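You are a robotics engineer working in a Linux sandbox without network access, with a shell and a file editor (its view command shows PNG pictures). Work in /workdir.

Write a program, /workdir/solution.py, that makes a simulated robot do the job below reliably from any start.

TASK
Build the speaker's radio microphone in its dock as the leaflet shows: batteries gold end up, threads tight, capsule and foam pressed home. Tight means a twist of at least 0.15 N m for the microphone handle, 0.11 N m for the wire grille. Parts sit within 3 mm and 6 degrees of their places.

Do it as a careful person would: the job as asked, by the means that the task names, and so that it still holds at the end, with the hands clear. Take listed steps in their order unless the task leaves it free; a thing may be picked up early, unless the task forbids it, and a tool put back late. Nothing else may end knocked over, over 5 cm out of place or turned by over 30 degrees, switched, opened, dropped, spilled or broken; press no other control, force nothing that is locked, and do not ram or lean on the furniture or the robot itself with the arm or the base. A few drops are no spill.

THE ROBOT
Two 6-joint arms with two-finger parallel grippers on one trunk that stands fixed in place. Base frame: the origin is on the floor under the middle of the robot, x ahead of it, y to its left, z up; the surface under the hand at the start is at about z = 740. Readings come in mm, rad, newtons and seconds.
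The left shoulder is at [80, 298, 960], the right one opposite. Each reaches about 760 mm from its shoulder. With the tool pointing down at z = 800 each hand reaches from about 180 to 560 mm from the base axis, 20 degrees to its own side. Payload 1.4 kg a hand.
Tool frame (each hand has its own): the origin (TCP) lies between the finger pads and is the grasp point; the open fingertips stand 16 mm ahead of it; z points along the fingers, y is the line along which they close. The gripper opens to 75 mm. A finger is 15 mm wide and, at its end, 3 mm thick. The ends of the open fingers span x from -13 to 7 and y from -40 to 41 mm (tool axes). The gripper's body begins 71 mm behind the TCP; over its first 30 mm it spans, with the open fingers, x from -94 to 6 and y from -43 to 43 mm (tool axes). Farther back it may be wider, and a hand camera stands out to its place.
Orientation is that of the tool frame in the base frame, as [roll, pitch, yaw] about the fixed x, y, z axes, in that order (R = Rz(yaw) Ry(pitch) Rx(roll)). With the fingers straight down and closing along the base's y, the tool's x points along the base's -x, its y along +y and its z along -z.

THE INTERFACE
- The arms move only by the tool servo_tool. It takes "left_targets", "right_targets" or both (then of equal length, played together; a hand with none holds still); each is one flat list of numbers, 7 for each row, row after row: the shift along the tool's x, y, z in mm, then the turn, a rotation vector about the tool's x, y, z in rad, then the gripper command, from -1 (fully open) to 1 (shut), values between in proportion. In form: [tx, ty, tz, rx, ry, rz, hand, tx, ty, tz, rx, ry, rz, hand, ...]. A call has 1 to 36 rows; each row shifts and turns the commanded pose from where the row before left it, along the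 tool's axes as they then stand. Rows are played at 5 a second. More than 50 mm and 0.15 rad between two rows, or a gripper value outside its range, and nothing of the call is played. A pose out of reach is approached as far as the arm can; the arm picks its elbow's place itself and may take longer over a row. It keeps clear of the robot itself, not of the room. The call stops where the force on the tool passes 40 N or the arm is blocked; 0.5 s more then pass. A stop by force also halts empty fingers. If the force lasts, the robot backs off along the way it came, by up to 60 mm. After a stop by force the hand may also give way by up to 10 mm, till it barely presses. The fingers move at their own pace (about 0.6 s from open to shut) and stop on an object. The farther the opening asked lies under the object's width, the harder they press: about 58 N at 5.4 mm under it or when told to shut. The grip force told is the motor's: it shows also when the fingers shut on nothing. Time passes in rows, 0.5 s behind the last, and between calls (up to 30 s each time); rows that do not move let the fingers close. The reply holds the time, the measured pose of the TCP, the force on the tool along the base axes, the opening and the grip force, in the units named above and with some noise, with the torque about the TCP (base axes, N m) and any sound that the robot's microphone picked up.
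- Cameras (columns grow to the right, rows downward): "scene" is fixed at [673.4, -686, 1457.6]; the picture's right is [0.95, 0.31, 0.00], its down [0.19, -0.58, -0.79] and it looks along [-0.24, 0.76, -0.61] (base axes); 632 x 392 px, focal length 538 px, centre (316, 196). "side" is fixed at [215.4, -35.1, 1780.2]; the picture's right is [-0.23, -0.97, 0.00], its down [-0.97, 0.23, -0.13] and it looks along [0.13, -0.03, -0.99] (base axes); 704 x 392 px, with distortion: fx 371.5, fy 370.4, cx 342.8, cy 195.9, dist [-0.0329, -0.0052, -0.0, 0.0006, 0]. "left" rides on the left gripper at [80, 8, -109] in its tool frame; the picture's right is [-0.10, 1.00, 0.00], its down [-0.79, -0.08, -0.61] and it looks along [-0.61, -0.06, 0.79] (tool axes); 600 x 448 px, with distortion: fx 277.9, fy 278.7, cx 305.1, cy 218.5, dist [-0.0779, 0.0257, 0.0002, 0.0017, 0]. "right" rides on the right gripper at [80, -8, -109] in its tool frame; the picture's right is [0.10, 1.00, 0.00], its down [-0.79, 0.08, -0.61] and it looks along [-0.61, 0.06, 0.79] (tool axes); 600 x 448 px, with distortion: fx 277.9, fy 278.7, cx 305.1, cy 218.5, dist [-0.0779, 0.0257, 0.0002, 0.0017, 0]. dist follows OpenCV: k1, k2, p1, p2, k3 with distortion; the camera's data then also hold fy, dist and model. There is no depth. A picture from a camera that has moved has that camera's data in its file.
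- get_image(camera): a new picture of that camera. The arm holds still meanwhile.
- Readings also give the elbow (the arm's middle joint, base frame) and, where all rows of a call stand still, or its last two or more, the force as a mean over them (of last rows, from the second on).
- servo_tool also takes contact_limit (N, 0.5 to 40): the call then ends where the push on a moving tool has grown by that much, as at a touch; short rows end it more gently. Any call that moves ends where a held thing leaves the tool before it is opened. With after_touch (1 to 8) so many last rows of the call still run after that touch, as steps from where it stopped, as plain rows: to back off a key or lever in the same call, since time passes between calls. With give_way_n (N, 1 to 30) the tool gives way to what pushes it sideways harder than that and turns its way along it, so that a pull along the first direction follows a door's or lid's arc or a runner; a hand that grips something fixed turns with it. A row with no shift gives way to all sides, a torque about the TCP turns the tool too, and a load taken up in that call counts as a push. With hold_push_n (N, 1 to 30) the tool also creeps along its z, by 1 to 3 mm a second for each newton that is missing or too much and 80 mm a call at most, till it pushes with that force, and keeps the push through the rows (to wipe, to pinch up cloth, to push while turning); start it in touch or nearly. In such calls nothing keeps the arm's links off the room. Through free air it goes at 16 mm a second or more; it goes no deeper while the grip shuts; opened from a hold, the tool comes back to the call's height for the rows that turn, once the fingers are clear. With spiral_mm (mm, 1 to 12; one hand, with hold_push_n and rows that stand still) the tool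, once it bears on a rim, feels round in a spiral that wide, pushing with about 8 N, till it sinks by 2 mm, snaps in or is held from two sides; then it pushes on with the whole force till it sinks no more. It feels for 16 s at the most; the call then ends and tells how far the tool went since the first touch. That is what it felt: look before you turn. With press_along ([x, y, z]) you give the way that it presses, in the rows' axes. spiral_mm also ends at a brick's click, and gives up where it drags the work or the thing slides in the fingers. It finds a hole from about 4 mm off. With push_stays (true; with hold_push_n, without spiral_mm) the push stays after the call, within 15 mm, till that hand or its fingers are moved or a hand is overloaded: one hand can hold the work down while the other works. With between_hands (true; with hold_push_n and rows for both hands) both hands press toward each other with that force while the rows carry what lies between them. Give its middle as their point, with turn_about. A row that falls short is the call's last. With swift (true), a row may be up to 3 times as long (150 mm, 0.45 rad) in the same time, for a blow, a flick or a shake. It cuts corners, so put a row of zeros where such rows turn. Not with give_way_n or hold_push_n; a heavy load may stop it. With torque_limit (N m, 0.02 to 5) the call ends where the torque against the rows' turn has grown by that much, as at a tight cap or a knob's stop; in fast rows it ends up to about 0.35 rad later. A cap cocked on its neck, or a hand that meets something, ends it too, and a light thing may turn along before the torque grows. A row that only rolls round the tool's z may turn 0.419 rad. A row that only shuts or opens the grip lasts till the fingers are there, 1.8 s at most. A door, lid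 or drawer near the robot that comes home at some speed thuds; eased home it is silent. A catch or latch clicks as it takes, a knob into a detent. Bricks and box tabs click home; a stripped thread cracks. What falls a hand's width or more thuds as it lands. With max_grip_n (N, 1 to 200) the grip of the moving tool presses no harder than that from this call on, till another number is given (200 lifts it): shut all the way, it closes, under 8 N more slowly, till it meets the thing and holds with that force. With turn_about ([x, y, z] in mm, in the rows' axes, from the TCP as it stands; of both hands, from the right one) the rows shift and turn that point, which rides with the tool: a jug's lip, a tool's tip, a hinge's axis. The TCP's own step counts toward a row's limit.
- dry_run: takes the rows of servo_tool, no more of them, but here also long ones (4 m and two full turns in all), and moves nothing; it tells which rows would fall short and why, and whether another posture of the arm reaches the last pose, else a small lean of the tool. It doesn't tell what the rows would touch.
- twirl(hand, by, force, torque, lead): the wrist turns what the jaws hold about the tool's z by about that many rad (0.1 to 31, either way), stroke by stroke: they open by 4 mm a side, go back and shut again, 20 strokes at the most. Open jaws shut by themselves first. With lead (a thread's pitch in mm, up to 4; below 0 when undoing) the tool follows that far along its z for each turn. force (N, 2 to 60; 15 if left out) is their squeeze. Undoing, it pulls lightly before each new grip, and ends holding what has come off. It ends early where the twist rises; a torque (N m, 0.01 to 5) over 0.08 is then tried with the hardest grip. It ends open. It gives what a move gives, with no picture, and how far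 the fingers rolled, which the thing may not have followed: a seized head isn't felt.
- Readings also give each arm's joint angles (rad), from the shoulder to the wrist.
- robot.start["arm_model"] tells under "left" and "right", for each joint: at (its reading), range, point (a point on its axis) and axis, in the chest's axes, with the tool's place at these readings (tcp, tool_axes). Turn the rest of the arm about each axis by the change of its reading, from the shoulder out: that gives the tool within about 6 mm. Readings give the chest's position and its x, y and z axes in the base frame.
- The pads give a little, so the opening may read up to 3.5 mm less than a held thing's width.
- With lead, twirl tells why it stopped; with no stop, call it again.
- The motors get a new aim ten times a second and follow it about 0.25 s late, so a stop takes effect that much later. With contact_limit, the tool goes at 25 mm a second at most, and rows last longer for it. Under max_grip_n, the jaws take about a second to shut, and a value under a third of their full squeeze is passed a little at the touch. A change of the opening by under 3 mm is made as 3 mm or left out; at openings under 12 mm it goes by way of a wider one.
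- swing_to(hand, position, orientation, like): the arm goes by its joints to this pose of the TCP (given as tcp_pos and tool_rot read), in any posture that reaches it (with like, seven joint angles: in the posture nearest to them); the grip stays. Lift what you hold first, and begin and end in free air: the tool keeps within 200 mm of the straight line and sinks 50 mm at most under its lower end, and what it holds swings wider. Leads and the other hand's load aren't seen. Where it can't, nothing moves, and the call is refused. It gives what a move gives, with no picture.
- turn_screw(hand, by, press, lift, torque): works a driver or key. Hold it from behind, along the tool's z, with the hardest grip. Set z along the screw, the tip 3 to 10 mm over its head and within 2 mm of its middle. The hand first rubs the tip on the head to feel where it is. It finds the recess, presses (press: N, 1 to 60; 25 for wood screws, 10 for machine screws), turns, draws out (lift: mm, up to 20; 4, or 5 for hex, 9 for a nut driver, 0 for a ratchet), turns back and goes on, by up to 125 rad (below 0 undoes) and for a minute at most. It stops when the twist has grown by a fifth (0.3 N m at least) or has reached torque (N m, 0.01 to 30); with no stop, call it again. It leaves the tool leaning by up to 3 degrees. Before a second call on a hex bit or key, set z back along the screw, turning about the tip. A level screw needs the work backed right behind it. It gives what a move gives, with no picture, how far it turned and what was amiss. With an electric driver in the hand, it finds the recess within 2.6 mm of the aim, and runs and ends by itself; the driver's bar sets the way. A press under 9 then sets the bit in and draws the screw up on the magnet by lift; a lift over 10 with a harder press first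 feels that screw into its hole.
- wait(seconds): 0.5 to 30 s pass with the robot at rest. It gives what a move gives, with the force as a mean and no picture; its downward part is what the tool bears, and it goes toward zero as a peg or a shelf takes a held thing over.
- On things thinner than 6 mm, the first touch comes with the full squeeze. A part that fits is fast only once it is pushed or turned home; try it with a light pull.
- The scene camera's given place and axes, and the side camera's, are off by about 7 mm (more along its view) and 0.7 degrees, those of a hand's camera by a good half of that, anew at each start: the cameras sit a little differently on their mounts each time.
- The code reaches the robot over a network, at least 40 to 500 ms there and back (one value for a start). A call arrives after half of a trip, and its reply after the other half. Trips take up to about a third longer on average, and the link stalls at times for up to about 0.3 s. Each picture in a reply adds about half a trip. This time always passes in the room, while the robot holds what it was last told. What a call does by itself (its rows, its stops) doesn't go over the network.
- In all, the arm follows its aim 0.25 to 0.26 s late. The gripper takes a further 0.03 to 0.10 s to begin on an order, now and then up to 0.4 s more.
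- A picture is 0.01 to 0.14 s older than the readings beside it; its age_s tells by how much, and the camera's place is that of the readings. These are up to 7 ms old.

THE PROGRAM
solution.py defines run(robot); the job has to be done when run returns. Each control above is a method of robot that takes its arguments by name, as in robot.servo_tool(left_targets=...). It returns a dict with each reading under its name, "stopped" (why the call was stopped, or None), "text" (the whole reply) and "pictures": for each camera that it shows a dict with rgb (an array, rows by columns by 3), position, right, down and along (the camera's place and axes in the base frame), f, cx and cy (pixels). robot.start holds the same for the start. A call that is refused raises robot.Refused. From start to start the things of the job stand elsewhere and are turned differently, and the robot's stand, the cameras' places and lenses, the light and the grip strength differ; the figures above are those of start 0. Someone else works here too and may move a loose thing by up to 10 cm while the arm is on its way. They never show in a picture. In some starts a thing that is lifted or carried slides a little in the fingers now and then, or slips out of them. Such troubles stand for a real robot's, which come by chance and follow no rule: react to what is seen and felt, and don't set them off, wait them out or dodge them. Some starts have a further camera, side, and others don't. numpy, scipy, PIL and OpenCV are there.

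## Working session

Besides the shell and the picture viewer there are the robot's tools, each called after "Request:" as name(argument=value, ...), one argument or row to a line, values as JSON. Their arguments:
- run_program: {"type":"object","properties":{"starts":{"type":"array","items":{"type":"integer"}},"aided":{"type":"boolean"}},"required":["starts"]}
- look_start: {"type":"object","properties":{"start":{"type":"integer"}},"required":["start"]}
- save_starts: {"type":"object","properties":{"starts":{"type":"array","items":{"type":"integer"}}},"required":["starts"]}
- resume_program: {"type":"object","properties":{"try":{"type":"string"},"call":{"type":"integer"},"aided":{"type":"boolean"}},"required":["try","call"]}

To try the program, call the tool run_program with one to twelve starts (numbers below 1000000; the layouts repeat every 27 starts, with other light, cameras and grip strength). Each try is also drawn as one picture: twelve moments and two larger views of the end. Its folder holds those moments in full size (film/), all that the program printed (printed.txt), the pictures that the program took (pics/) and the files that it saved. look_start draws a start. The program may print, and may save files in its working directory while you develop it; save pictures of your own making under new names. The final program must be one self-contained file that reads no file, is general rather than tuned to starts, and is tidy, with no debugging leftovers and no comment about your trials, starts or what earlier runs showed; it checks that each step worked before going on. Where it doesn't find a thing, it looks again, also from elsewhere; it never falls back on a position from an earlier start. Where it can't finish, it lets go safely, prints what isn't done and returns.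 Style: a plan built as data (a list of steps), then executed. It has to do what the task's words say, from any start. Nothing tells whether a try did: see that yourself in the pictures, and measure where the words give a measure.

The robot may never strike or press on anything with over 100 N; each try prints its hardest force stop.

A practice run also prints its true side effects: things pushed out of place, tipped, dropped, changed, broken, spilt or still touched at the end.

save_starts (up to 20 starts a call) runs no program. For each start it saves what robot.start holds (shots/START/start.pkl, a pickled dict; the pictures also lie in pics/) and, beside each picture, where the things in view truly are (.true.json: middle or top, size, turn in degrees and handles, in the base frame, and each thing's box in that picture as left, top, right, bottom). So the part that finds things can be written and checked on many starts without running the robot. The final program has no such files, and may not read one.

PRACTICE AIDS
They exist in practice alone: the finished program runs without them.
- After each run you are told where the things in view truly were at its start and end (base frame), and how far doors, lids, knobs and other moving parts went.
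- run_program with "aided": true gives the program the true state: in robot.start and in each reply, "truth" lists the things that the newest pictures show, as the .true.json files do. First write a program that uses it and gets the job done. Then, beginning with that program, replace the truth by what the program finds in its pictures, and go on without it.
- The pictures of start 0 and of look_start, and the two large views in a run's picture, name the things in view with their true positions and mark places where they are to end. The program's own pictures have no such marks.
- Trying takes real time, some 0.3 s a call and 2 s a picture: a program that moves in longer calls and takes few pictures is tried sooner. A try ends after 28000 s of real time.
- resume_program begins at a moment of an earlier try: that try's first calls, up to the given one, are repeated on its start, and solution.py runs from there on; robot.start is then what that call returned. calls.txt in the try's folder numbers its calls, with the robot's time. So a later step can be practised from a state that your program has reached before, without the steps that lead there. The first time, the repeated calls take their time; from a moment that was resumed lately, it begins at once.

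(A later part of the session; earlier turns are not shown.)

```bash
cd /workdir && cat src/k_mating.py src/f_arm.py
```

```text
# ---------------------------------------------------------------- joining parts

# Heights over a part's seat: where it meets the rim, where the hand leaves it, and where it then lies.
# A `captive` part cannot fall off once it is at the rim, and `overhang` is how far something stands up into it there.
Mate = namedtuple('Mate', 'mouth release rest captive overhang push', defaults=[False, 0, 1.5])
MATES = {
    'barrel': Mate(20.3, 0, 0),
    'battery': Mate(38, 18, 0),
    'handle': Mate(11, 3.5, 3.5, True, 12, 2),
    'six-sided ring': Mate(26.6, 22.4, 0, True),
    'channel ring': Mate(18.3, 0, 0, True),
    'capsule': Mate(8.6, .6, .6),
    'grille': Mate(8.7, 4, 4, True, 23),
    'foam': Mate(24, 1, 1, True, 14),
}
TAMPING = Mate(29, 5, 0, True, push=2)
ROUND = turn(Z, np.arange(16) * np.pi / 4)[:, :3, 0]


class Builder(Handler):
    def jostle(self):
        """After a touch the dock may have shifted, and the barrel has come back upright in it."""
        for thing in self.stack():
            if thing.name == 'dock':
                thing.loosen(thing.spread([.7, .7, 0, 0, 0, .01]))
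            elif thing.name == 'barrel':
                thing.put(thing.parent, thing.seat, [.3, .3, .2, .004, .004, .025])

    def insert(self, arm, mate, seat, held):
        """Lowers a part with a light push, and rocks it round wherever it catches.

        `seat` tells the part's goal in the room and `held` its pose in the hand, as the newest pictures have them.
        A captive part that seems to stay high is left to the next step, for its thread may have caught already.
        """
        def tool(level, lean=np.zeros(3)):
            return raised(seat() @ frame(R=rot(lean)), level) @ inv(held())

        def height():
            return (arm.world() @ held() - seat())[2, 3]

        def sink(level):
            path = [arm.reach(tool(h)) for h in (level + 2, level, level)]
            self.follow(arm, path, .2, free=False, push=np.outer([0, 0, -push], Z))

        def rock(angle):
            leans = [*angle * ROUND, np.zeros(3)]
            self.follow(arm, [arm.reach(tool(height() - 1, lean)) for lean in leans], .5, free=False, push=push)

        if mate.overhang:
            self.line_up(arm, lambda: tool(mate.mouth + mate.overhang + 6))
        for attempt in range(4):
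            self.line_up(arm, lambda: tool(mate.mouth + 5))
            level, stalls, push = mate.mouth - 1, 0, mate.push + .6 * attempt
            sink(level)
            while stalls < 2 and height() > mate.release + 1.5:
                before = height()
                if before > level - 2:
                    rock(.09 if before > mate.mouth - 6 else .025)
                level = max(height() - 7, mate.release)
                if height() > mate.release + 1.5:
                    sink(level)
                stalls = 0 if height() < before - 2 else stalls + 1
            if height() < min(mate.release + 3.5, mate.mouth - 2.2):
                return
            self.jostle()
        if not mate.captive or height() > mate.mouth + 5:
            raise Setback('the part does not go in')

    def place(self, thing, host, seat):
        """Takes a part to its seat on the host and leaves it there."""
        mate = MATES[thing.name]
        rise = mate.mouth + mate.overhang + 18 - mate.release
        arm = self.fetch(thing, Goal(raised(host.world() @ seat, mate.release), rise))
        if thing.name == 'six-sided ring' and apply(inv(thing.pose), [[-6, 0, 15.2], [6.6, 0, 15.2]])[:, 2].min() < 2.5:
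            raise Setback('a fingertip reaches too far into the ring')
        seats = seat @ (SPINS[::12] if thing.name == 'barrel' else SPINS)
        seat = seats[self.carry(arm, raised(host.world() @ seats, mate.release), rise)]
        self.confirm(arm, self.dock)
        self.heard = ''
        self.insert(arm, mate, lambda: host.world() @ seat, lambda: thing.pose)
        self.follow(arm, [arm.q], free=False, push=arm.burden() + .5)
        thing.seat, thing.turned, thing.snapped = seat, 0., 'snap' in self.heard
        thing.put(host, raised(seat, mate.rest), [.3, .3, .6, .008, .008, .1])
        self.jostle()
        self.let_go(arm, thing, 8 if thing.name == 'battery' else 14)

    def check(self, thing):
        self.confirm(self.active, thing)

    def hover(self, thing, level, opening, rise, shunned=()):
        """Brings a hand over a part on the stack, its fingers parted along none of the `shunned` lines.

        Tells which hand, and its pose on the part with the fingertips at that level.
        """
        T = frame(apply(thing.world(), level * Z)) @ SPINS[:, None] @ turn(Y, PITCHES[:4]) @ DOWN @ TIP
        T = T.reshape(-1, 4, 4)
        cost = 25 * (1 + T[:, 2, 2]) + sum(8 * (T[:, :3, 1] @ line) ** 4 for line in shunned)
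        costs = [cost + self.workable(arm, T, rise, opening, self.stack())
                 + .3 * norm(np.nan_to_num(arm.ik(T)) - arm.q) for arm in self.arms]
        a, i = np.unravel_index(np.argmin(costs), np.shape(costs))
        if not np.isfinite(costs[a][i]):
            raise Setback(f'no hand can press on the {thing.name}')
        arm, touch = self.arms[a], inv(thing.world()) @ T[i]
        self.park(self.other(arm))
        arm.opening = opening
        self.travel(arm, arm.reach(raised(T[i], rise)))
        return arm, touch

    def tamp(self, thing, opening):
        """Sees that a ring has slid down the neck; if it hangs, fingertips stroke it down, on other sides each time."""
        lines = []
        for attempt in range(4):
            if attempt:
                arm, touch = self.hover(thing, thing.shape.height, opening, 48, lines)
                lines.append(arm.world()[:3, 1])
                self.insert(arm, TAMPING, thing.world, lambda: inv(touch))
                self.jostle()
                self.slide(arm, raised(thing.world() @ touch, 48), .45)
            view = self.look(self.active)
            if view.shows(thing, .2) and view.seen[thing].score > .5:
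                return
        raise Setback(f'the {thing.name} does not come to its seat')

    def best_stroke(self, thing, opening):
        """The arm and the longest run of tool poses, clockwise, in which a hand can turn a part on the stack."""
        level, count, best = GRIPS[thing.name][0].holds[0].pose[2, 3], 60, (0, None, None)
        upright = frame(thing.world()[:3, 3])
        for arm in self.arms:
            for pitch in PITCHES[:4].tolist() + [-PITCHES[3], .5, -.5]:
                T = upright @ turn(Z, -np.arange(count) * 2 * np.pi / count) @ frame(level * Z) @ turn(Y, pitch) @ DOWN
                fine = np.isfinite(self.workable(arm, T, 6, opening, self.stack()))
                for first in np.flatnonzero(fine & ~np.roll(fine, 1)):
                    length = np.roll(fine, -first).argmin()
                    worth = length / (1 + 5 * abs(pitch))
                    if worth > best[0] and length > 5:
                        best = worth, arm, np.roll(T, -first, 0)[:length]
        if best[1] is None:
            raise Setback(f'no hand can turn the {thing.name}')
        return best[1:]

    def screw(self, thing, torque):
        """Runs a part down its thread stroke by stroke, then tightens it in small steps till the wrist feels the torque."""
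        grip = GRIPS[thing.name][0]._replace(force=58)
        opening = grip.width + 14
        arm, stroke = self.best_stroke(thing, opening)
        rises = headroom(thing.shape, thing.world(), stroke)
        entry = (self.strain(arm, stroke, rises, opening).clip(max=50) + np.arange(len(stroke)) / 100).argmin()
        self.park(self.other(arm))
        arm.opening = opening
        self.travel(arm, arm.reach(raised(stroke[entry], rises[entry])))
        stroke = inv(frame(thing.world()[:3, 3])) @ stroke
        self.confirm(arm, thing)
        stroke = frame(thing.world()[:3, 3]) @ stroke
        self.come_down(arm, stroke[entry])
        path = np.array([arm.reach(T) for T in stroke])
        for _ in range(60):
            at = norm(path - arm.q).argmin()
            if at:
                self.follow(arm, path[at - 1::-1])
            self.clasp(arm, grip)
            if not arm.holds():
                raise Setback(f'the {thing.name} is not where it should be turned')
            tight = self.stroke(arm, thing, path, torque)
            self.open(arm, opening)
            if tight or thing.turned > 30:
                break
        thing.put(thing.parent, thing.seat, [.3, .3, .5, .006, .006, .1])
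        self.jostle()
        self.let_go(arm, thing, 14)
        if not tight:
            thing.seat = None
            raise Setback(f'the thread of the {thing.name} does not take')
        self.confirm(arm, thing)

    def stroke(self, arm, thing, path, torque):
        """One turn of the wrist; the push keeps the dock from turning along. Tells whether the thread is tight."""
        at, slack = 0., 9
        while at < len(path) - 1.6:
            before = at
            if slack > 6:
                self.follow(arm, path[int(at) + 1:], free=False, push=4, torque_limit=.1)
                at, slack = float(norm(path - arm.q).argmin()), 0
            else:
                at += .55
                self.follow(arm, [path[int(at)] + at % 1 * (path[int(at) + 1] - path[int(at)])], free=False, push=13)
                slack = 0 if arm.twist > .12 else slack + 1
                if arm.twist > torque:
                    self.follow(arm, [arm.q], free=False)
                    return True
            thing.turned += (at - before) * np.pi / 30
        self.follow(arm, [arm.q], free=False)
        return False

    def press(self, thing, opening):
        """Presses a part home with the fingertips, harder and harder till it snaps."""
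        arm, touch = self.hover(thing, thing.shape.height - opening / 10, opening, 25)
        self.confirm(arm, thing)
        touch = thing.world() @ touch
        self.slide(arm, raised(touch, 6), .3)
        self.settle(arm, raised(touch, 6), 1.5)
        self.heard = ''
        self.slide(arm, raised(touch, -4), .1, free=False)
        q, level, push = arm.q, arm.world()[2, 3], 0.
        proud = level - touch[2, 3]
        while arm.force[2] < (14 if thing.snapped else 34) and push < 52 and arm.world()[2, 3] > level - 16:
            push += 4 if arm.force[2] < 26 else 2
            self.follow(arm, [q], .3, free=False, push=push)
            thing.snapped |= 'snap' in self.heard
        pressed = thing.snapped or (arm.force[2] >= 34 and proud < 3)
        self.follow(arm, [q], .5, free=False)
        thing.put(thing.parent, thing.seat, [.3, .3, .5, .006, .006, .1])
        self.jostle()
        self.slide(arm, raised(touch, 30), .45)
        if not pressed:
            raise Setback(f'the {thing.name} did not take the push')
        self.confirm(arm, thing)
# ---------------------------------------------------------------- an arm and its hand

MOUNTS = {'left': frame([80.2, 8., -109.4], rot([-.4963, -.5472, 1.6014])),
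          'right': frame([80.2, -7.9, -108.4], rot([-.5334, -.4836, 1.4152]))}
FULL_OPENING = 75.
WEIGHTS = {'dock': 8.9, 'handle': 1.2}
MOST_SAG = .18
DEAD_BAND = np.array([3, 13, 4, 2, 3.5, 4.5]) * 1e-3
STIFFNESS = np.array([80, 80, 80, 10, 10, 10])
OFFSET_DOUBT = np.array([12, 15, 15, 60, 25, 45]) * 1e-3
SAG, SAG_DOUBT = np.array([0, 1, 1, 8, 8, 0]) * 1e-3, np.array([0, 2, 3, 6, 6, 6]) * 1e-3
SLOP = np.array([1.8, 1, 1, 1.5, 1.5, 2]) * 1e-3
LEANS = frame(R=rot([size * axis for size in (0, .015, .03, .06, .1, .15, .22, .3)
                     for axis in (*turn(Z, np.arange(8) * np.pi / 4)[:, :3, 0], Z, -Z)]))


class Setback(Exception):
    """An attempt failed in a way that another attempt may mend."""


def hand_balls(opening):
    """Spheres that fill the hand, in tool axes: x, y, z, radius."""
    balls = [(x, y, -86, 16) for x in (-79, -56, -32, -9) for y in (-28, 0, 28)]
    balls += [(-44, 0, -120, 31), (-44, 0, -160, 34), (86, 0, -117, 24)] + [(x, 0, -120, 8) for x in (5, 25, 45)]
    for z, back, inner, r in ((13.7, -5.7, 0, 1.5), (7, -12, .2, 2.1), (-1, -19, .4, 2.7), (-11, -28, .7, 3.5),
                              (-22, -39, 1.5, 5), (-35, -51, 2.5, 7), (-50, -70, 3.6, 10), (-63, -94, 3.6, 13)):
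        for x in np.linspace(back + r, 6.7 - r, 2 if z > 10 else 3 if z > -5 else 4):
            balls += [(x, side * (opening / 2 + inner + r), z, r) for side in (-1, 1)]
    return np.array(balls, float)


class Arm:
    """Joint angles `q` here are the links' true angles; `reading` is what the motors tell."""

    def __init__(self, name, start, belief):
        self.name, self.belief, self.side = name, belief, 1 if name == 'left' else -1
        self.chain = Chain(start['arm_model'][name], start['chest position'])
        self.base = Thing(belief, 'base')
        self.base.put(None, frame(self.chain.foot), [12, 10, 6, .008, .012, .002])
        self.slot = belief.enrol(self, 18)
        belief.cov[self.slot, self.slot] = np.diag(np.r_[OFFSET_DOUBT, SAG_DOUBT, SLOP] ** 2)
        self.errors, self.usual_weight = np.r_[np.zeros(6), SAG, np.zeros(6)], self.chain.weight(self.chain.at)
        self.camera = Thing(belief, 'camera')
        self.camera.put(self, MOUNTS[name], [2.5, 2.5, 4.5, .005, .005, .005])
        self.fingers = {side: Thing(belief, 'finger', shape, frame(), self) for side, shape in FINGERS.items()}
        self.palm = Thing(belief, 'palm', PALM, frame(), self)
        self.reading, self.camera_offsets, self.woods = self.chain.at, [], []
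        self.load, self.grip, self.opening = None, None, FULL_OPENING
        self.read(start)
        self.has_crept(start['pictures'][name])
        self.aim, self.lag, self.droop, self.adrift = self.reading, np.zeros(6), np.zeros(6), False

    def read(self, reply):
        name = self.name
        self.width, self.force = reply[name + '_gripper_width'], np.array(reply[name + '_force'])
        self.twist = reply[name + '_ft_torque'][2]
        self.told = frame(reply[name + '_tcp_pos'], Rotation.from_euler('xyz', reply[name + '_tool_rot']).as_matrix())
        for side, thing in self.fingers.items():
            thing.pose = frame([0, side * self.width / 2, 0])
        joints, finer = np.array(reply[name + '_joint angles'])[JOINTS], self.chain.ik(self.told)
        self.moved_to(finer if np.abs(finer - joints).max() < .01 else joints)

    def holds(self):
        """Tells whether the fingers stand about as far apart as what they were shut on is wide."""
        return -self.grip.give < self.width - self.grip.width < 5

    def miss(self, goal):
        """How far the hand is off a goal, mm; with a load it is the foot of that which counts, and less so its height."""
        if self.load:
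            return norm(unstep(inv(goal @ self.load.pose) @ self.load.world()) * [1, 1, .4, 45, 45, 25])
        return norm(unstep(inv(goal) @ self.pose) * [1, 1, 1, 60, 60, 40])

    def has_crept(self, data):
        """Tells from the camera's place whether the arm has crept since the last reading."""
        axes = rot(rotvec(np.transpose([data['right'], data['down'], data['along']])))
        told = frame(data['position'], axes) @ inv(MOUNTS[self.name])
        self.camera_offsets.append((told - self.told)[:3, 3])
        told = frame(-np.median(self.camera_offsets, 0)) @ told
        return norm(unstep(inv(self.told) @ told) * [1, 1, 1, 150, 150, 150]) > 1.3

    def moved_to(self, reading):
        """The slop in the joints is drawn anew, the more so the farther they went."""
        keep, slop = np.ones(len(self.belief.cov)), np.arange(self.slot.stop - 6, self.slot.stop)
        moved = np.abs(reading - self.reading).max()
        keep[slop] = np.exp(-moved / .4 - min(moved / .05, .15))
        self.errors = self.errors * keep[self.slot]
        self.belief.cov *= np.outer(keep, keep)
        self.belief.cov[slop, slop] += (1 - keep[slop] ** 2) * SLOP ** 2
        self.reading, self.weight = reading, self.chain.weight(reading) - self.usual_weight
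        self.correct(np.zeros(len(keep)))

    def error(self, weight):
        return self.errors[:6] + self.errors[6:12] * weight + self.errors[12:]

    def correct(self, change):
        self.errors = self.errors + change[self.slot]
        self.q = self.reading + self.error(self.weight)
        self.stand = self.base.pose @ frame(-self.chain.foot)
        self.pose, self.twists = self.fk(self.q), adjoint(self.stand) @ self.chain.twists(self.q)

    def world(self):
        return self.pose

    def jacobian(self):
        J = self.base.jacobian()
        J[:, self.slot] = np.c_[self.twists, self.twists * self.weight, self.twists]
        return J

    def fk(self, q):
        return self.stand @ self.chain.fk(q)

    def ik(self, T):
        return self.chain.ik(inv(self.stand) @ T)

    def room(self, q):
        return self.chain.room(q - self.errors[:6])

    def reach(self, T):
        """The joint angles for a tool pose, which is leant a little if it lies just out of reach."""
        q = self.ik(frame(T[:3, 3]) @ LEANS @ frame(R=T[:3, :3]))
        fine = self.room(q) > .005
        if not fine.any():
            raise Setback(f'the {self.name} hand does not reach')
        return q[fine.argmax()]

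    def balls(self, q, opening):
        """Centres of the spheres that fill the hand and the links, and their radii."""
        chain, hand = self.chain, hand_balls(opening)
        L, P = [self.stand @ T for T in chain.links(q)], chain.points
        limbs = [(3, chain.wrist + 62 * chain.axes[4], 42), (3, P[3], 52)]
        limbs += [(2, P[2] + t * (P[3] - P[2]), 42) for t in (0, .25, .5, .75)]
        limbs += [(1, P[1] + t * (P[2] - P[1]), 42) for t in (-.15, .1, .35, .6)]
        centres = np.concatenate([apply(L[5] @ chain.tool, hand[:, :3]),
                                  np.stack([apply(L[k], c) for k, c, _ in limbs], -2)], -2)
        return centres, np.r_[hand[:, 3], [r for _, _, r in limbs]]

    def load_points(self):
        return apply(self.load.pose, self.load.shape.skin) if self.load else None

    def sag(self, q, weight):
        """The angle by which the hand sinks under that weight, N."""
        L, P = self.chain.links(q), self.chain.points
        tcp = (L[5] @ self.chain.tool)[..., :3, 3]
        return weight * sum(norm((tcp - apply(L[i], P[i]))[..., :2]) / STIFFNESS[i] for i in (1, 2, 3)) / 1000

    def burden(self):
        return WEIGHTS.get(self.load.name, 0) if self.load else 0

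    def halt(self):
        """After a stop the command stands where the arm stood, and the arm has since sunk under what it bears."""
        self.aim, self.adrift = self.reading + self.strain(self.reading, 0 * Z) * (self.force[2] < -5), True

    def strain(self, q, push):
        """How far the aims must lie off the joints to bear the load and to push with that force, N."""
        tool = self.chain.fk(q)
        pose, middle = (tool @ self.load.pose, self.load.shape.middle) if self.load else (tool, np.zeros(3))
        lift = self.burden() * Z
        wrench = np.r_[lift + push, np.cross(apply(pose, middle), lift) + np.cross(pose[:3, 3], push)]
        return self.chain.twists(q).T @ wrench / 1000 / STIFFNESS

    def aims(self, path, pace=1., push=0.):
        """The motors' aims, row by row, along a path of joint angles, with friction and droop allowed for.

        `push` is a force downward, or a force vector for each point of the path. The straighter the elbow, the
        longer the arm creeps on, so the last aim is held for that long.
        """
        out, at, lag = [], self.reading, self.lag
        pushes = np.broadcast_to(push if np.ndim(push) else -push * Z, (len(path), 3))
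        for q, push in zip(path, pushes):
            goal = q - self.error(self.chain.weight(q) - self.usual_weight)
            lag = np.where(np.abs(goal - at) > .0025, DEAD_BAND * np.sign(goal - at), lag)
            first, last = out[-1] if out else self.aim, goal + lag + self.droop + self.strain(goal, push)
            T = self.chain.fk(np.linspace(first, last, 9))
            shift = norm(np.diff(T[:, :3, 3], axis=0)).max() * 8
            angle = norm(rotvec((inv(T[:-1]) @ T[1:])[:, :3, :3])).max() * 8
            out += list(np.linspace(first, last, int(max(shift / 40, angle / .135) / pace) + 2)[1:])
            at = goal
        creep = int(min(1.2 / (at[2] - STRAIGHT) ** 2 - .8, 12))
        return np.array(out + out[-1:] * creep), lag

    def rows(self, poses):
        grip = float(np.clip(1 - 2 * self.opening / FULL_OPENING, -1, 1))
        return [[*map(float, unstep(inv(a) @ b)), grip] for a, b in zip(poses, poses[1:])]
```

```bash
cd /workdir && cat src/h_finding.py
```

```text
# ---------------------------------------------------------------- finding things

SURVEY = [(290, 330, 980, 0, 0), (420, 340, 980, 15, 25), (380, 400, 980, -70, 10), (440, 190, 960, -40, 28),
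          (400, 30, 950, -15, 25), (280, 30, 960, -55, 0), (270, 170, 970, 15, -3)]
SWEEPS = [((0, 0, 0), 0), ((25, 40, -15), 30), ((25, -40, -15), -25)]
SLOPES = {'dock': [0], 'barrel': [0, 90, 180], 'battery': [0, 90, 180], 'handle': [90, 0, 180], 'six-sided ring': [0],
          'channel ring': [0], 'capsule': [90, 180, 0], 'grille': [0, 79, 100, 119, 140, 159, 180],
          'foam': [0, 90, 120, 150, 180], 'cell holder': [0], 'capsule holder': [0]}
REVERSIBLE = ['barrel', 'battery', 'handle', 'capsule']
DEPTH = 220
Sighting = namedtuple('Sighting', 'score name view pixel attitude level')


def resting(shape, place, attitude=np.eye(4)):
    """The pose on the table with that attitude and the shape's middle over `place`."""
    lowest = apply(attitude, shape.points - shape.middle)[:, 2].min()
    return frame([*place[:2], TABLE - lowest]) @ attitude @ frame(-shape.middle)


def attitudes(name, perched):
    """The ways in which a thing may rest on the table or on something else, each as a list of its turns."""
    shape = SHAPES[name]
    for slope in np.radians(range(0, 181 if shape.height > 10 else 91, 18) if perched else SLOPES[name]):
        if np.sin(slope) < .01:
            yield turn(Z, np.radians(np.arange(0, 360 / shape.folds, 12) if shape.folds else [0])) @ turn(Y, slope)
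        else:
            rolls = turn(Z, np.arange(4) * np.pi / 2 / shape.folds if shape.folds else [0])
            yield (SPINS[:, None] @ turn(Y, slope) @ rolls).reshape(-1, 4, 4)


class Finder(Cell):
    """Finds things as patches of their colour that nothing known explains, and vets each find in other pictures."""

    def missing(self):
        return [t for t in self.things if t.pose is None]

    def recall(self, view):
        view.camera.parent.moved_to(view.reading)

    def return_to_now(self):
        for arm in self.arms:
            arm.read(self.reply)

    def under(self, view, pixel, shape, attitude, level=None):
        """The pose whose middle shows at that pixel, resting on the table or with the middle at that level."""
        C = view.camera.world()
        ray = C[:3, :3] @ view.picture.ray(pixel)
        lowest = apply(resting(shape, (0, 0), attitude), shape.middle)[2]
        lift = max(level - lowest, 0) if level else 0
        return raised(resting(shape, C[:3, 3] + ray * (lowest + lift - C[2, 3]) / min(ray[2], -.05), attitude), lift)

    def explained(self, view, bodies):
        """The pixels that those bodies cover."""
        mask = np.zeros(view.picture.classes.shape, np.uint8)
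        for body in bodies:
            for solid in body.shape.solids if body.known else ():
                P = apply(view.placed(body), solid.points)
                P = P[P[:, 2] > .5 * norm(P[:, :2])]
                if len(P) > 2:
                    cv2.fillConvexPoly(mask, cv2.convexHull(np.round(view.picture.pixel(P)).astype(np.int32)), 1)
        return cv2.dilate(mask, np.ones((5, 5), np.uint8)) > 0

    def blobs(self, picture, shape, free):
        """The boxes round patches of a shape's colours. Grey runs into white paper, so its dark part counts apart too."""
        mask = np.isin(picture.classes, shape.colours[shape.colours != OTHER]) & free
        masks, light, square, boxes = [mask], picture.tones[..., 0], np.ones((3, 3), np.uint8), np.zeros((0, 4))
        if GREY in shape.colours and mask.any():
            masks.append(mask & (light < .7 * np.percentile(light[mask], 90)))
        for mask in masks:
            mask = cv2.morphologyEx(mask.astype(np.uint8), cv2.MORPH_CLOSE, square)
            if shape.radius > 20:
                mask = cv2.morphologyEx(mask, cv2.MORPH_OPEN, square)
            for *box, area in cv2.connectedComponentsWithStats(mask)[2][1:]:
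                if area >= 20 and (np.abs(boxes - box).max(1) > max(box[2:]) / 4).all():
                    boxes = np.vstack([boxes, box])
        return boxes

    def patches(self, view, name, free):
        """The middles of the patches that have about the colour and size of that thing."""
        shape, pic, eye = SHAPES[name], view.picture, view.camera.world()[:3, 3]
        for u, v, w, h in self.blobs(pic, shape, free):
            pixel = np.array([u + (w - 1) / 2, v + (h - 1) / 2])
            middle = apply(self.under(view, pixel, shape, frame()), shape.middle)
            corners = unit(pic.ray(pixel + np.array([[-w, 0], [w, 0], [0, -h], [0, h]]) / 2))
            span = norm(corners[::2] - corners[1::2]).max() * norm(middle - eye)
            fits = .7 * min(shape.size, 2 * shape.radius) < span < 2.6 * shape.size
            if fits and 120 < middle[0] < 820 and abs(middle[1]) < 620:
                yield pixel

    def sight(self, view, name, pixel, level=None):
        """The pose of that thing which fits best round a pixel."""
        shape, to_camera, found = SHAPES[name], inv(view.camera.world()), []
        sigma = [3, 3, 10, .15, .15, .15] if level else [3, 3, 5, .05, .05, .15]
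        for rank, turns in enumerate(attitudes(name, level)):
            W = self.under(view, pixel, shape, turns[0], level)
            blockers, middle, tries = view.blockers(shape, to_camera @ W), apply(W, shape.middle), []
            reach = int(min(3 + .35 * shape.size * view.picture.focal[0] / apply(to_camera, middle)[2], 25))
            for attitude in turns:
                line = view.outline(shape, to_camera @ frame(middle) @ attitude @ frame(-shape.middle), blockers, 4)
                if line and line.share > .5:
                    tries.append((*view.search(line.pixels, line.normals, (reach / 3.5) ** 2 * np.eye(2)), attitude))
            for shift, _, attitude in sorted(tries, key=lambda t: -t[1])[:3]:
                W = self.under(view, pixel + shift, shape, attitude, level)
                A = adjoint(inv(W) @ frame(apply(W, shape.middle)))
                fit = view.fit_shape(shape, to_camera @ W, blockers, A * np.square(sigma) @ A.T)
                if fit and fit.count > 20:
                    W = W @ step(fit.step)
                    found.append(Sighting(fit.score * fit.share ** .5 * (.93 if rank and not level else 1), name, view,
                                          view.picture.pixel(apply(to_camera @ W, shape.middle)),
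                                          frame(R=W[:3, :3]) if level else attitude, level))
        return max(found, key=lambda s: s.score, default=None)

    def vet(self, thing, sighting, views, bar):
        """Takes a sighting into the belief, whichever way round fits better, if most pictures bear it out."""
        before, view = self.belief.snapshot(), sighting.view
        best, best_score = before, .55 if sighting.level else bar
        for attitude in (sighting.attitude, sighting.attitude @ DOWN)[:1 + (thing.name in REVERSIBLE)]:
            self.belief.restore(before)
            self.recall(view)
            thing.lay(self.under(view, sighting.pixel, thing.shape, attitude, sighting.level), 60, .2)
            if sighting.level:
                thing.loosen(thing.spread([0, 0, 8, .15, .15, 0], frame(thing.middle())))
            view.pin(thing, sighting.pixel, 2)
            scores = []
            for other in sorted(views, key=lambda v: (v.camera is not view.camera, norm(v.reading - view.reading))):
                self.recall(other)
                other.track(thing)
                if other.shows(thing):
                    scores.append(other.seen[thing].score)
            if np.sum(np.array(scores) > bar) >= max(2, .55 * len(scores)) and np.mean(scores) > best_score:
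                best, best_score = self.belief.snapshot(), np.mean(scores)
        self.belief.restore(best)

    def hunt(self, views, names):
        """Looks on the table for the missing things of those names."""
        sightings = []
        for view in views:
            self.recall(view)
            free = ~self.explained(view, view.bodies)
            for name in dict.fromkeys(t.name for t in self.missing() if t.name in names):
                sightings += [self.sight(view, name, pixel) for pixel in self.patches(view, name, free)]
        vetted = []
        for s in sorted((s for s in sightings if s and s.score > .4), key=lambda s: -s.score):
            thing = next((t for t in self.missing() if t.name == s.name), None)
            if thing and vetted.count(thing) < 10:
                self.recall(s.view)
                middles = [apply(s.view.placed(t), t.shape.middle) for t in self.known()]
                if all(norm(np.cross(m, unit(s.view.picture.ray(s.pixel)))) > 12 for m in middles):
                    vetted.append(thing)
                    self.vet(thing, s, views, .45 if s.name in FIXTURES else .52)
        self.return_to_now()

    def crossings(self, views, thing):
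        """The likeliest places, on the table or on a thing, where lines of sight to patches of a part's colour meet."""
        lines, places, colours = [], [], set(thing.shape.colours) - {OTHER}
        for view in views:
            self.recall(view)
            alike = [body for body in view.bodies if colours & set(body.shape.colours)]
            C, pixels = view.camera.world(), self.patches(view, thing.name, ~self.explained(view, alike))
            lines += [(C[:3, 3], unit(C[:3, :3] @ view.picture.ray(pixel))) for pixel in pixels]
        for eye, ray in lines:
            P = eye + np.outer((TABLE + np.arange(4, 220, 3) - eye[2]) / min(ray[2], -.05), ray)
            support = sum(np.exp(-(2 * norm(np.cross(P - e, r)) / thing.shape.size) ** 2) for e, r in lines)
            gaps = [P[:, 2] - TABLE - 15] + [t.shape.gap(apply(inv(t.world()), P)) for t in self.known()]
            support *= np.min(gaps, 0) < thing.shape.size + 5
            support *= ((P[:, :2] > self.low - 100) & (P[:, :2] < self.high + 100)).all(1)
            places.append((support.max(), P[support.argmax()]))
        self.return_to_now()
        best = []
        for support, place in sorted(places, key=lambda p: -p[0]):
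            if support > 1.3 and all(norm(place - other) > 15 for other in best):
                best.append(place)
        return best[:4]

    def sight_jointly(self, views, name, place, perched):
        """The pose of that thing near a place which fits best in the nearest pictures taken together."""
        shape, steps, lookouts, found = SHAPES[name], np.arange(-18, 18.1, 1.5), [], []
        shifts = np.stack(np.meshgrid(steps, steps, steps if perched else [0]), -1).reshape(-1, 3)
        for view in views:
            self.recall(view)
            C, pic = inv(view.camera.world()), view.picture
            middle, blockers = apply(C, place), view.blockers(shape, C @ frame(place - shape.middle))
            if middle[2] > 50 and pic.inside(pic.pixel(middle), 15) and not view.hidden(middle[None], blockers)[0]:
                offsets = np.round(pic.pixel(apply(C, place + shifts)) - pic.pixel(middle)).astype(int).clip(-40, 40)
                lookouts.append((norm(middle), view, C, blockers, offsets))
        lookouts = sorted(lookouts, key=lambda lookout: lookout[0])[:5]
        for attitude in np.concatenate(list(attitudes(name, perched))) if len(lookouts) > 1 else ():
            W = frame(place) @ attitude @ frame(-shape.middle) if perched else resting(shape, place, attitude)
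            total = np.zeros(len(shifts))
            for _, view, C, blockers, offsets in lookouts:
                if line := view.outline(shape, C @ W, blockers, 4):
                    reach = np.abs(offsets).max()
                    fits = cv2.dilate(view.picture.match(line.pixels, line.normals, reach), np.ones((3, 3)))
                    total += fits[offsets[:, 1] + reach, offsets[:, 0] + reach] * line.share ** .5
            _, view, C, _, _ = lookouts[0]
            middle = apply(W, shape.middle) + shifts[total.argmax()]
            found.append(Sighting(total.max() / len(lookouts) * (.9 if perched else 1), name, view,
                                  view.picture.pixel(apply(C, middle)), attitude, middle[2] if perched else None))
        return max(found, key=lambda s: s.score, default=None)

    def sight_fallen(self, views, thing, place):
        """The best sightings of a part near a place, on the table and on top of something."""
        high = place[2] > TABLE + thing.shape.size + 15
        sightings = [self.sight_jointly(views, thing.name, place, perched) for perched in (True, False) if perched or not high]
        self.return_to_now()
        return sorted((s for s in sightings if s and s.score > .3), key=lambda s: -s.score)

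    def hunt_fallen(self, views, thing):
        """Looks for a part that may lie anyhow, or lean or lie on something, and takes close pictures to make sure."""
        leads = [(self.sight_fallen(views, thing, place), place) for place in self.crossings(views, thing)]
        for _, place in sorted((lead for lead in leads if lead[0]), key=lambda lead: -lead[0][0].score)[:2]:
            if thing.pose is None:
                close = self.inspect(place)
                for sighting in self.sight_fallen(views + close, thing, place):
                    if thing.pose is None:
                        self.vet(thing, sighting, close, .45)
                self.return_to_now()

    def sweep(self, shift, yaw):
        """Pictures of the whole table from both hands."""
        views = []
        for arm in self.arms:
            self.park(self.other(arm))
            arm.opening = FULL_OPENING
            for x, y, z, heading, tilt in SURVEY:
                q = arm.ik(frame(np.add([x, y * arm.side, z], shift)) @ turn(Z, np.radians(heading + yaw) * arm.side)
                           @ turn(Y, -np.radians(tilt)) @ DOWN)
                if arm.room(q) > .02 and self.clearance(arm, q[None], FULL_OPENING)[0] > 20:
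                    self.travel(arm, q)
                    views.append(self.look(arm))
        return views

    def measure_field(self, views):
        """The field is where the things stand, widened to both sides as far as the table shows bare wood."""
        known = self.known()
        middles = np.array([t.middle()[:2] for t in known])
        self.low, self.high = middles.min(0), middles.max(0)
        self.high[0] = max(t.middle()[0] + t.shape.radius * (t.pose[2, 2] > .9) for t in known)
        xs, ys = np.arange(self.low[0], self.low[0] + DEPTH, 6), np.arange(-480, 480, 6)
        P = np.stack(np.meshgrid(xs, ys, [TABLE]), -1).reshape(-1, 3)
        bare = np.min([t.shape.gap(apply(inv(t.world()), P)) for t in known], 0) < 12
        for view in views:
            self.recall(view)
            Q = apply(inv(view.camera.world()), P)
            uv = view.picture.pixel(Q)
            bare |= (Q[:, 2] > .7 * norm(Q[:, :2])) & view.picture.inside(uv) & (view.picture.class_at(uv) == WOOD)
        ends = np.r_[-480, ys[bare.reshape(len(ys), -1).mean(1) < .9], 480]
        self.low[1] = min(self.low[1], ends[ends < self.low[1]].max(initial=-480) + 12)
        self.high[1] = max(self.high[1], ends[ends > self.high[1]].min(initial=480) - 12)
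        self.return_to_now()

    def seek(self, views):
        """One picture does not tell how a fallen grille lies, so it is sought in several at once."""
        for _ in range(2):
            self.hunt(views, set(SHAPES) - {'grille'})
        for thing in self.missing():
            if thing.name in PARTS[1:]:
                self.hunt_fallen(views, thing)

    def survey(self, views, sweeps):
        """Seeks what is missing in those pictures, and then in new ones as long as a part is still missing."""
        views = list(views)
        self.seek(views)
        for shift, yaw in sweeps:
            if any(thing.pose is None for thing in self.parts):
                views += self.sweep(shift, yaw)
                self.seek(views[-4 * len(SURVEY):])
        return views

    def inspect(self, place):
        """Pictures of a place from as different sides as the nearer arm can take."""
        arm = min(self.arms, key=lambda arm: norm(place - arm.base.pose[:3, 3]))
        self.park(self.other(arm))
        arm.opening = FULL_OPENING
        T = SPINS[::2, None, None] @ turn(Y, np.radians([0, -20, -40]))[:, None] @ DOWN @ SPINS[::6] @ frame(-140 * Z)
        Q = arm.ik(frame(place) @ T.reshape(-1, 4, 4))
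        Q = Q[arm.room(Q) > .05]
        Q = Q[self.clearance(arm, Q, FULL_OPENING) > 25] if len(Q) else Q
        eyes = apply(arm.fk(Q), arm.camera.pose[:3, 3])
        novelty, views = 100 + norm((eyes - place)[:, :2]) / 2, []
        for _ in range(3 * (len(Q) > 0)):
            i = (novelty - 15 * norm(Q - arm.q)).argmax()
            novelty = np.minimum(novelty, norm(eyes - eyes[i]))
            self.travel(arm, Q[i])
            views.append(self.look(arm))
        return views

    def review(self, places):
        """Looks at those places, forgets the things that are not where they were, and seeks them.

        What sits on a forgotten thing is taken to have gone with it. A joined part counts as loose again only if it
        turns up well away from its seat or, while it is not yet fast, askew.
        """
        views, doubted = [view for place in places for view in self.inspect(place)], []
        for thing in self.known():
            scores = [v.seen[thing].score for v in views if v.shows(thing)]
            if thing.known and scores and np.median(scores) < (.25 if thing.stacked and thing.done else .45):
                doubted.append((thing, thing.parent, thing.pose, thing.world()))
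                thing.pose = None
        self.survey(views, SWEEPS)
        for thing, parent, pose, before in doubted:
            if thing.pose is None:
                unmoved = parent or thing.name not in PARTS[1:]
            else:
                moved = norm(thing.middle() - apply(before, thing.shape.middle))
                askew = moved > 4 or abs(thing.world()[:3, 2] @ before[:3, 2]) < .985
                unmoved = parent and moved < 20 and (thing.done or thing.turned or thing.snapped or not askew)
            if unmoved:
                thing.put(parent, pose, [1, 1, 1, .02, .02, .1])
            elif parent or len(self.stack()) == 1:
                thing.done = False
        for thing in self.things:
            thing.done &= not thing.stacked or thing.parent.done
```

```bash
cd /workdir && cat src/g_cell.py; cat /tmp/b9.py
```

```text
# ---------------------------------------------------------------- the robot at its table

PARTS = ['dock', 'barrel', 'battery', 'battery', 'handle', 'six-sided ring', 'channel ring', 'capsule', 'grille', 'foam']
FIXTURES = ['cell holder', 'capsule holder']
SHELF = block(250, 920, 790, 865, 45)


class Cell:
    """Moves the arms clear of what is known, and keeps the belief up to date from pictures."""

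    def __init__(self, robot):
        self.robot, self.belief = robot, Belief()
        self.arms = [Arm(name, robot.start, self.belief) for name in ('left', 'right')]
        self.things = [Thing(self.belief, name, SHAPES[name]) for name in PARTS + FIXTURES]
        self.dock, self.parts = self.things[0], self.things[:len(PARTS)]
        self.low, self.high = np.array([150., -450.]), np.array([480., 450.])
        self.reply, self.heard, self.active = robot.start, '', self.arms[0]

    def other(self, arm):
        return self.arms[arm is self.arms[0]]

    def known(self):
        return [t for t in self.things if t.known]

    def stack(self):
        return [t for t in self.known() if t.name == 'dock' or t.stacked]

    def call(self, control, **arguments):
        try:
            self.reply = getattr(self.robot, control)(**arguments)
        except self.robot.Refused as refusal:
            raise Setback(f'a call was refused: {refusal}') from None
        self.heard += str(self.reply.get('heard', ''))
        for arm in self.arms:
            arm.read(self.reply)
        return self.reply

    def play(self, arm, rows, **options):
        """Plays rows; tells why they stopped, or None."""
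        self.active = arm
        for i in range(0, len(rows), 36):
            flat = [number for row in rows[i:i + 36] for number in row]
            stopped = self.call('servo_tool', **{arm.name + '_targets': flat}, **options)['stopped']
            if stopped:
                arm.halt()
                return stopped
        return None

    def anchor(self, arm):
        """A stop leaves the commanded pose in doubt; a swing to where the arm stands sets it anew."""
        arm.halt()
        T, arm.droop, arm.adrift = arm.chain.fk(arm.aim), np.zeros(6), False
        self.call('swing_to', hand=arm.name, position=T[:3, 3].tolist(), like=np.insert(arm.aim, 2, 0).tolist(),
                  orientation=Rotation.from_matrix(T[:3, :3]).as_euler('xyz').tolist())

    def follow(self, arm, path, pace=1., free=True, push=0., **options):
        """Moves along joint angles. In free air, what the arm misses its goal by is learnt as droop."""
        aims, lag = arm.aims(path, pace, push)
        stopped = self.play(arm, arm.rows(arm.chain.fk(np.vstack([arm.aim, aims]))), **options)
        arm.lag = lag
        if not stopped:
            arm.aim = aims[-1]
            miss = path[-1] - arm.q
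            if free and np.abs(miss).max() > .2:
                arm.halt()
                raise Setback(f'the {arm.name} arm did not arrive')
            if free and arm.force[2] < 4:
                arm.droop = np.clip(arm.droop + np.where(np.abs(miss) > .012, .9, .4) * miss, -.06, .06)
        elif 'torque' not in stopped:
            raise Setback(f'the {arm.name} arm was stopped: {stopped}')
        return stopped

    def slide(self, arm, goal, pace=1., **options):
        """Moves the tool along a straight line."""
        start = arm.world()
        swing = rotvec(goal[:3, :3] @ start[:3, :3].T)
        t = np.linspace(0, 1, int(max(norm((goal - start)[:3, 3]) / 20, norm(swing) / .2)) + 2)[1:, None]
        poses = frame(start[:3, 3] + t * (goal - start)[:3, 3], rot(t * swing) @ start[:3, :3])
        return self.follow(arm, [arm.reach(T) for T in poses], pace, **options)

    def settle(self, arm, goal, within=1.5, tries=3):
        for _ in range(tries):
            if arm.miss(goal) > within:
                self.follow(arm, [arm.reach(goal)])

    def open(self, arm, opening):
        arm.opening, arm.grip = min(opening, FULL_OPENING), None
        self.play(arm, arm.rows([frame()] * 2))

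    def clasp(self, arm, grip):
        arm.opening, arm.grip = 0, grip
        self.play(arm, arm.rows([frame()] * 2), max_grip_n=grip.force)

    def clearance(self, arm, q, opening, ignore=(), load=None, alone=False):
        """The least gap, mm, between the arm in each posture and everything else; `load` is points in tool axes."""
        P, r = arm.balls(q, opening)
        hand, own = slice(0, len(r) - 10), slice(len(r) - 4, len(r))
        gaps = [(norm(P[:, hand, None] - P[:, None, own]) - r[hand, None] - r[own]).min((1, 2))]
        if load is not None:
            P, r = np.concatenate([apply(arm.fk(q), load), P], 1), np.r_[np.zeros(len(load)), r]
        if not alone:
            other = self.other(arm)
            Q, s = other.balls(other.q, other.width)
            Q, s, big = Q[s > 9], s[s > 9], r > 9
            gaps.append((norm(P[:, big, None] - Q) - r[big, None] - s).min((1, 2)) - 25)
        x, y, height = P[..., 0], P[..., 1], P[..., 2] - TABLE
        field = [self.low, self.high] + [t.middle()[:2] + 8 * X[:2] for t in self.parts if t.known and not t.parent]
        (_, right), (back, left) = np.min(field, 0), np.max(field, 0)
        beside = np.maximum(right - y, y - left)
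        field = np.min([(back + 15 + .7 * height - x) * .8, np.maximum(60 - beside, height - 90)], 0)
        gaps += [(field - r).min(1), (SHELF.gap(P) - r)[:, :-4].min(1)]
        gaps.append((height - r * np.where(r > 4, 1.4, 1))[:, r > 0].min(1) * 2 + 6)
        for thing in self.things:
            if thing.known and thing not in ignore and thing is not arm.load:
                gaps.append((thing.shape.gap(apply(inv(thing.world()), P)) - r).min(1))
        return np.min(gaps, 0)

    def back_off(self, arm):
        """Lifts the hand straight up till it and its load are clear."""
        Q = arm.ik(raised(arm.world(), np.arange(0, 130, 10)))
        Q = Q[np.cumprod(arm.room(Q) > -.02) > 0]
        if len(Q) > 1:
            clear = self.clearance(arm, Q, arm.width, load=arm.load_points()) > 15
            self.follow(arm, Q[:max(clear.argmax() if clear.any() else len(Q), 2) + 1], .4, free=False)

    def route(self, arm, goal):
        """The shortest clear way by the joints to that posture, over up to two stops."""
        start, opening, load = arm.q, max(arm.width, arm.opening), arm.load_points()
        stops = []
        for q in (start, goal):
            T = arm.fk(q)
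            inward = unit((arm.base.pose[:3, 3] - T[:3, 3]) * [1, 1, 0])
            stops += [arm.ik(frame(up * Z + back * inward) @ T)
                      for up, back in ((50, 0), (110, 0), (170, 0), (0, 70), (70, 70), (140, 140), (50, -60))]
            stops += [np.r_[q[0], *bends, np.pi / 2, q[5]] for bends in ((0, 1.7, 1.35), (.1, 1.25, 1.1), (.5, .85, .8))]
        most_sag = max(MOST_SAG, *arm.sag(np.array([start, goal]), arm.burden()))
        stops = [q for q in stops if arm.room(q) > .02 and arm.sag(q, arm.burden()) <= most_sag]
        ways = [[]] + [[a] for a in stops] + [[a, b] for a in stops for b in stops if a is not b]
        ways = [np.array([start, *way, goal]) for way in ways]
        ends = self.clearance(arm, np.array([start, goal]), opening, load=load)
        best, best_slack = None, -np.inf
        for way in sorted(ways, key=lambda w: norm(np.diff(w, axis=0) * [1, 1, 1, .6, .6, .3]).sum()):
            Q = np.vstack([np.linspace(a, b, int(np.abs((b - a) * [1, 1, 1, .6, .6, .4]).max() / .04) + 2)
                           for a, b in zip(way, way[1:])])
            P = arm.fk(Q)[:, :3, 3]
            need = np.min([0 * P[:, 0] + 30, *(ends[i] - 3 + .2 * norm(P - P[i]) for i in (0, -1))], 0)
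            slack = (self.clearance(arm, Q, opening, load=load) - need).min()
            if load is not None:
                L = apply(arm.fk(Q), load)
                overhang = self.low[0] - 15 - L[..., 0].mean(1).min()
                slack = min(slack, (L[..., 2].min(1) - TABLE - need + 10).min(), -min(overhang / 10, 10))
            if slack > best_slack:
                best, best_slack = way[1:], slack
            if slack >= 0:
                break
        if best_slack < -12:
            raise Setback(f'the {arm.name} arm has no clear way')
        return best

    def travel(self, arm, goal):
        if arm.adrift:
            self.anchor(arm)
        self.follow(arm, self.route(arm, goal), .45 if arm.load else 1)

    def park(self, arm):
        goal = arm.ik(frame(arm.base.pose[:3, 3] * [1, 1, 0] + 1010 * Z) @ turn(Z, .9 * arm.side) @ frame(240 * X) @ DOWN)
        if np.abs(goal - arm.q).max() > .2:
            self.travel(arm, goal)

    def bodies(self):
        return self.things + [body for arm in self.arms for body in (arm.palm, *arm.fingers.values())]

    def look(self, arm):
        """Takes a picture and fuses all that is recognised in it."""
        for _ in range(4):
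            data = self.robot.get_image(camera=arm.name)['pictures'][arm.name]
            if not arm.has_crept(data):
                break
            self.call('wait', seconds=.5)
        view = View(Picture(data, arm.woods), arm.camera, self.bodies())
        if not arm.load:
            for thing in arm.fingers.values():
                fit = view.fit(thing)
                if fit and fit.score > .6:
                    view.adopt(thing, fit)
        view.align(self.things)
        for thing in sorted(self.known(), key=lambda t: -t.shape.size / norm(apply(view.placed(t), t.shape.middle))):
            view.track(thing)
        return view
exec(open('/workdir/tools/rerun.py').read())
choose, set_down = Planner.choose, Handler.set_down
def P(*a): print(*a, file=sys.__stdout__)
def spy(s, thing, goal=None):
    t0 = time.process_time(); ch, st = choose(s, thing, goal)
    if thing.name == 'barrel' and goal: P(s.n(), 'choose %.1f' % ch.cost, ch.direct, ch.arm and ch.arm.name, '%.1fs' % (time.process_time() - t0), 'stations', [(p[:2, 3].round().tolist(), round(p[2, 2]), round(float(c), 1)) for p, c in sorted(st, key=lambda x: x[1]) if p[2, 2] > .9][:2], [(apply(p, thing.shape.middle)[:2].round().tolist(), round(np.degrees(np.arctan2(p[1, 2], p[0, 2]))), round(float(c), 1)) for p, c in sorted(st, key=lambda x: x[1]) if p[2, 2] < .9][:5])
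    return ch, st
Planner.choose = spy
c = rerun('045_start29', 176)
```

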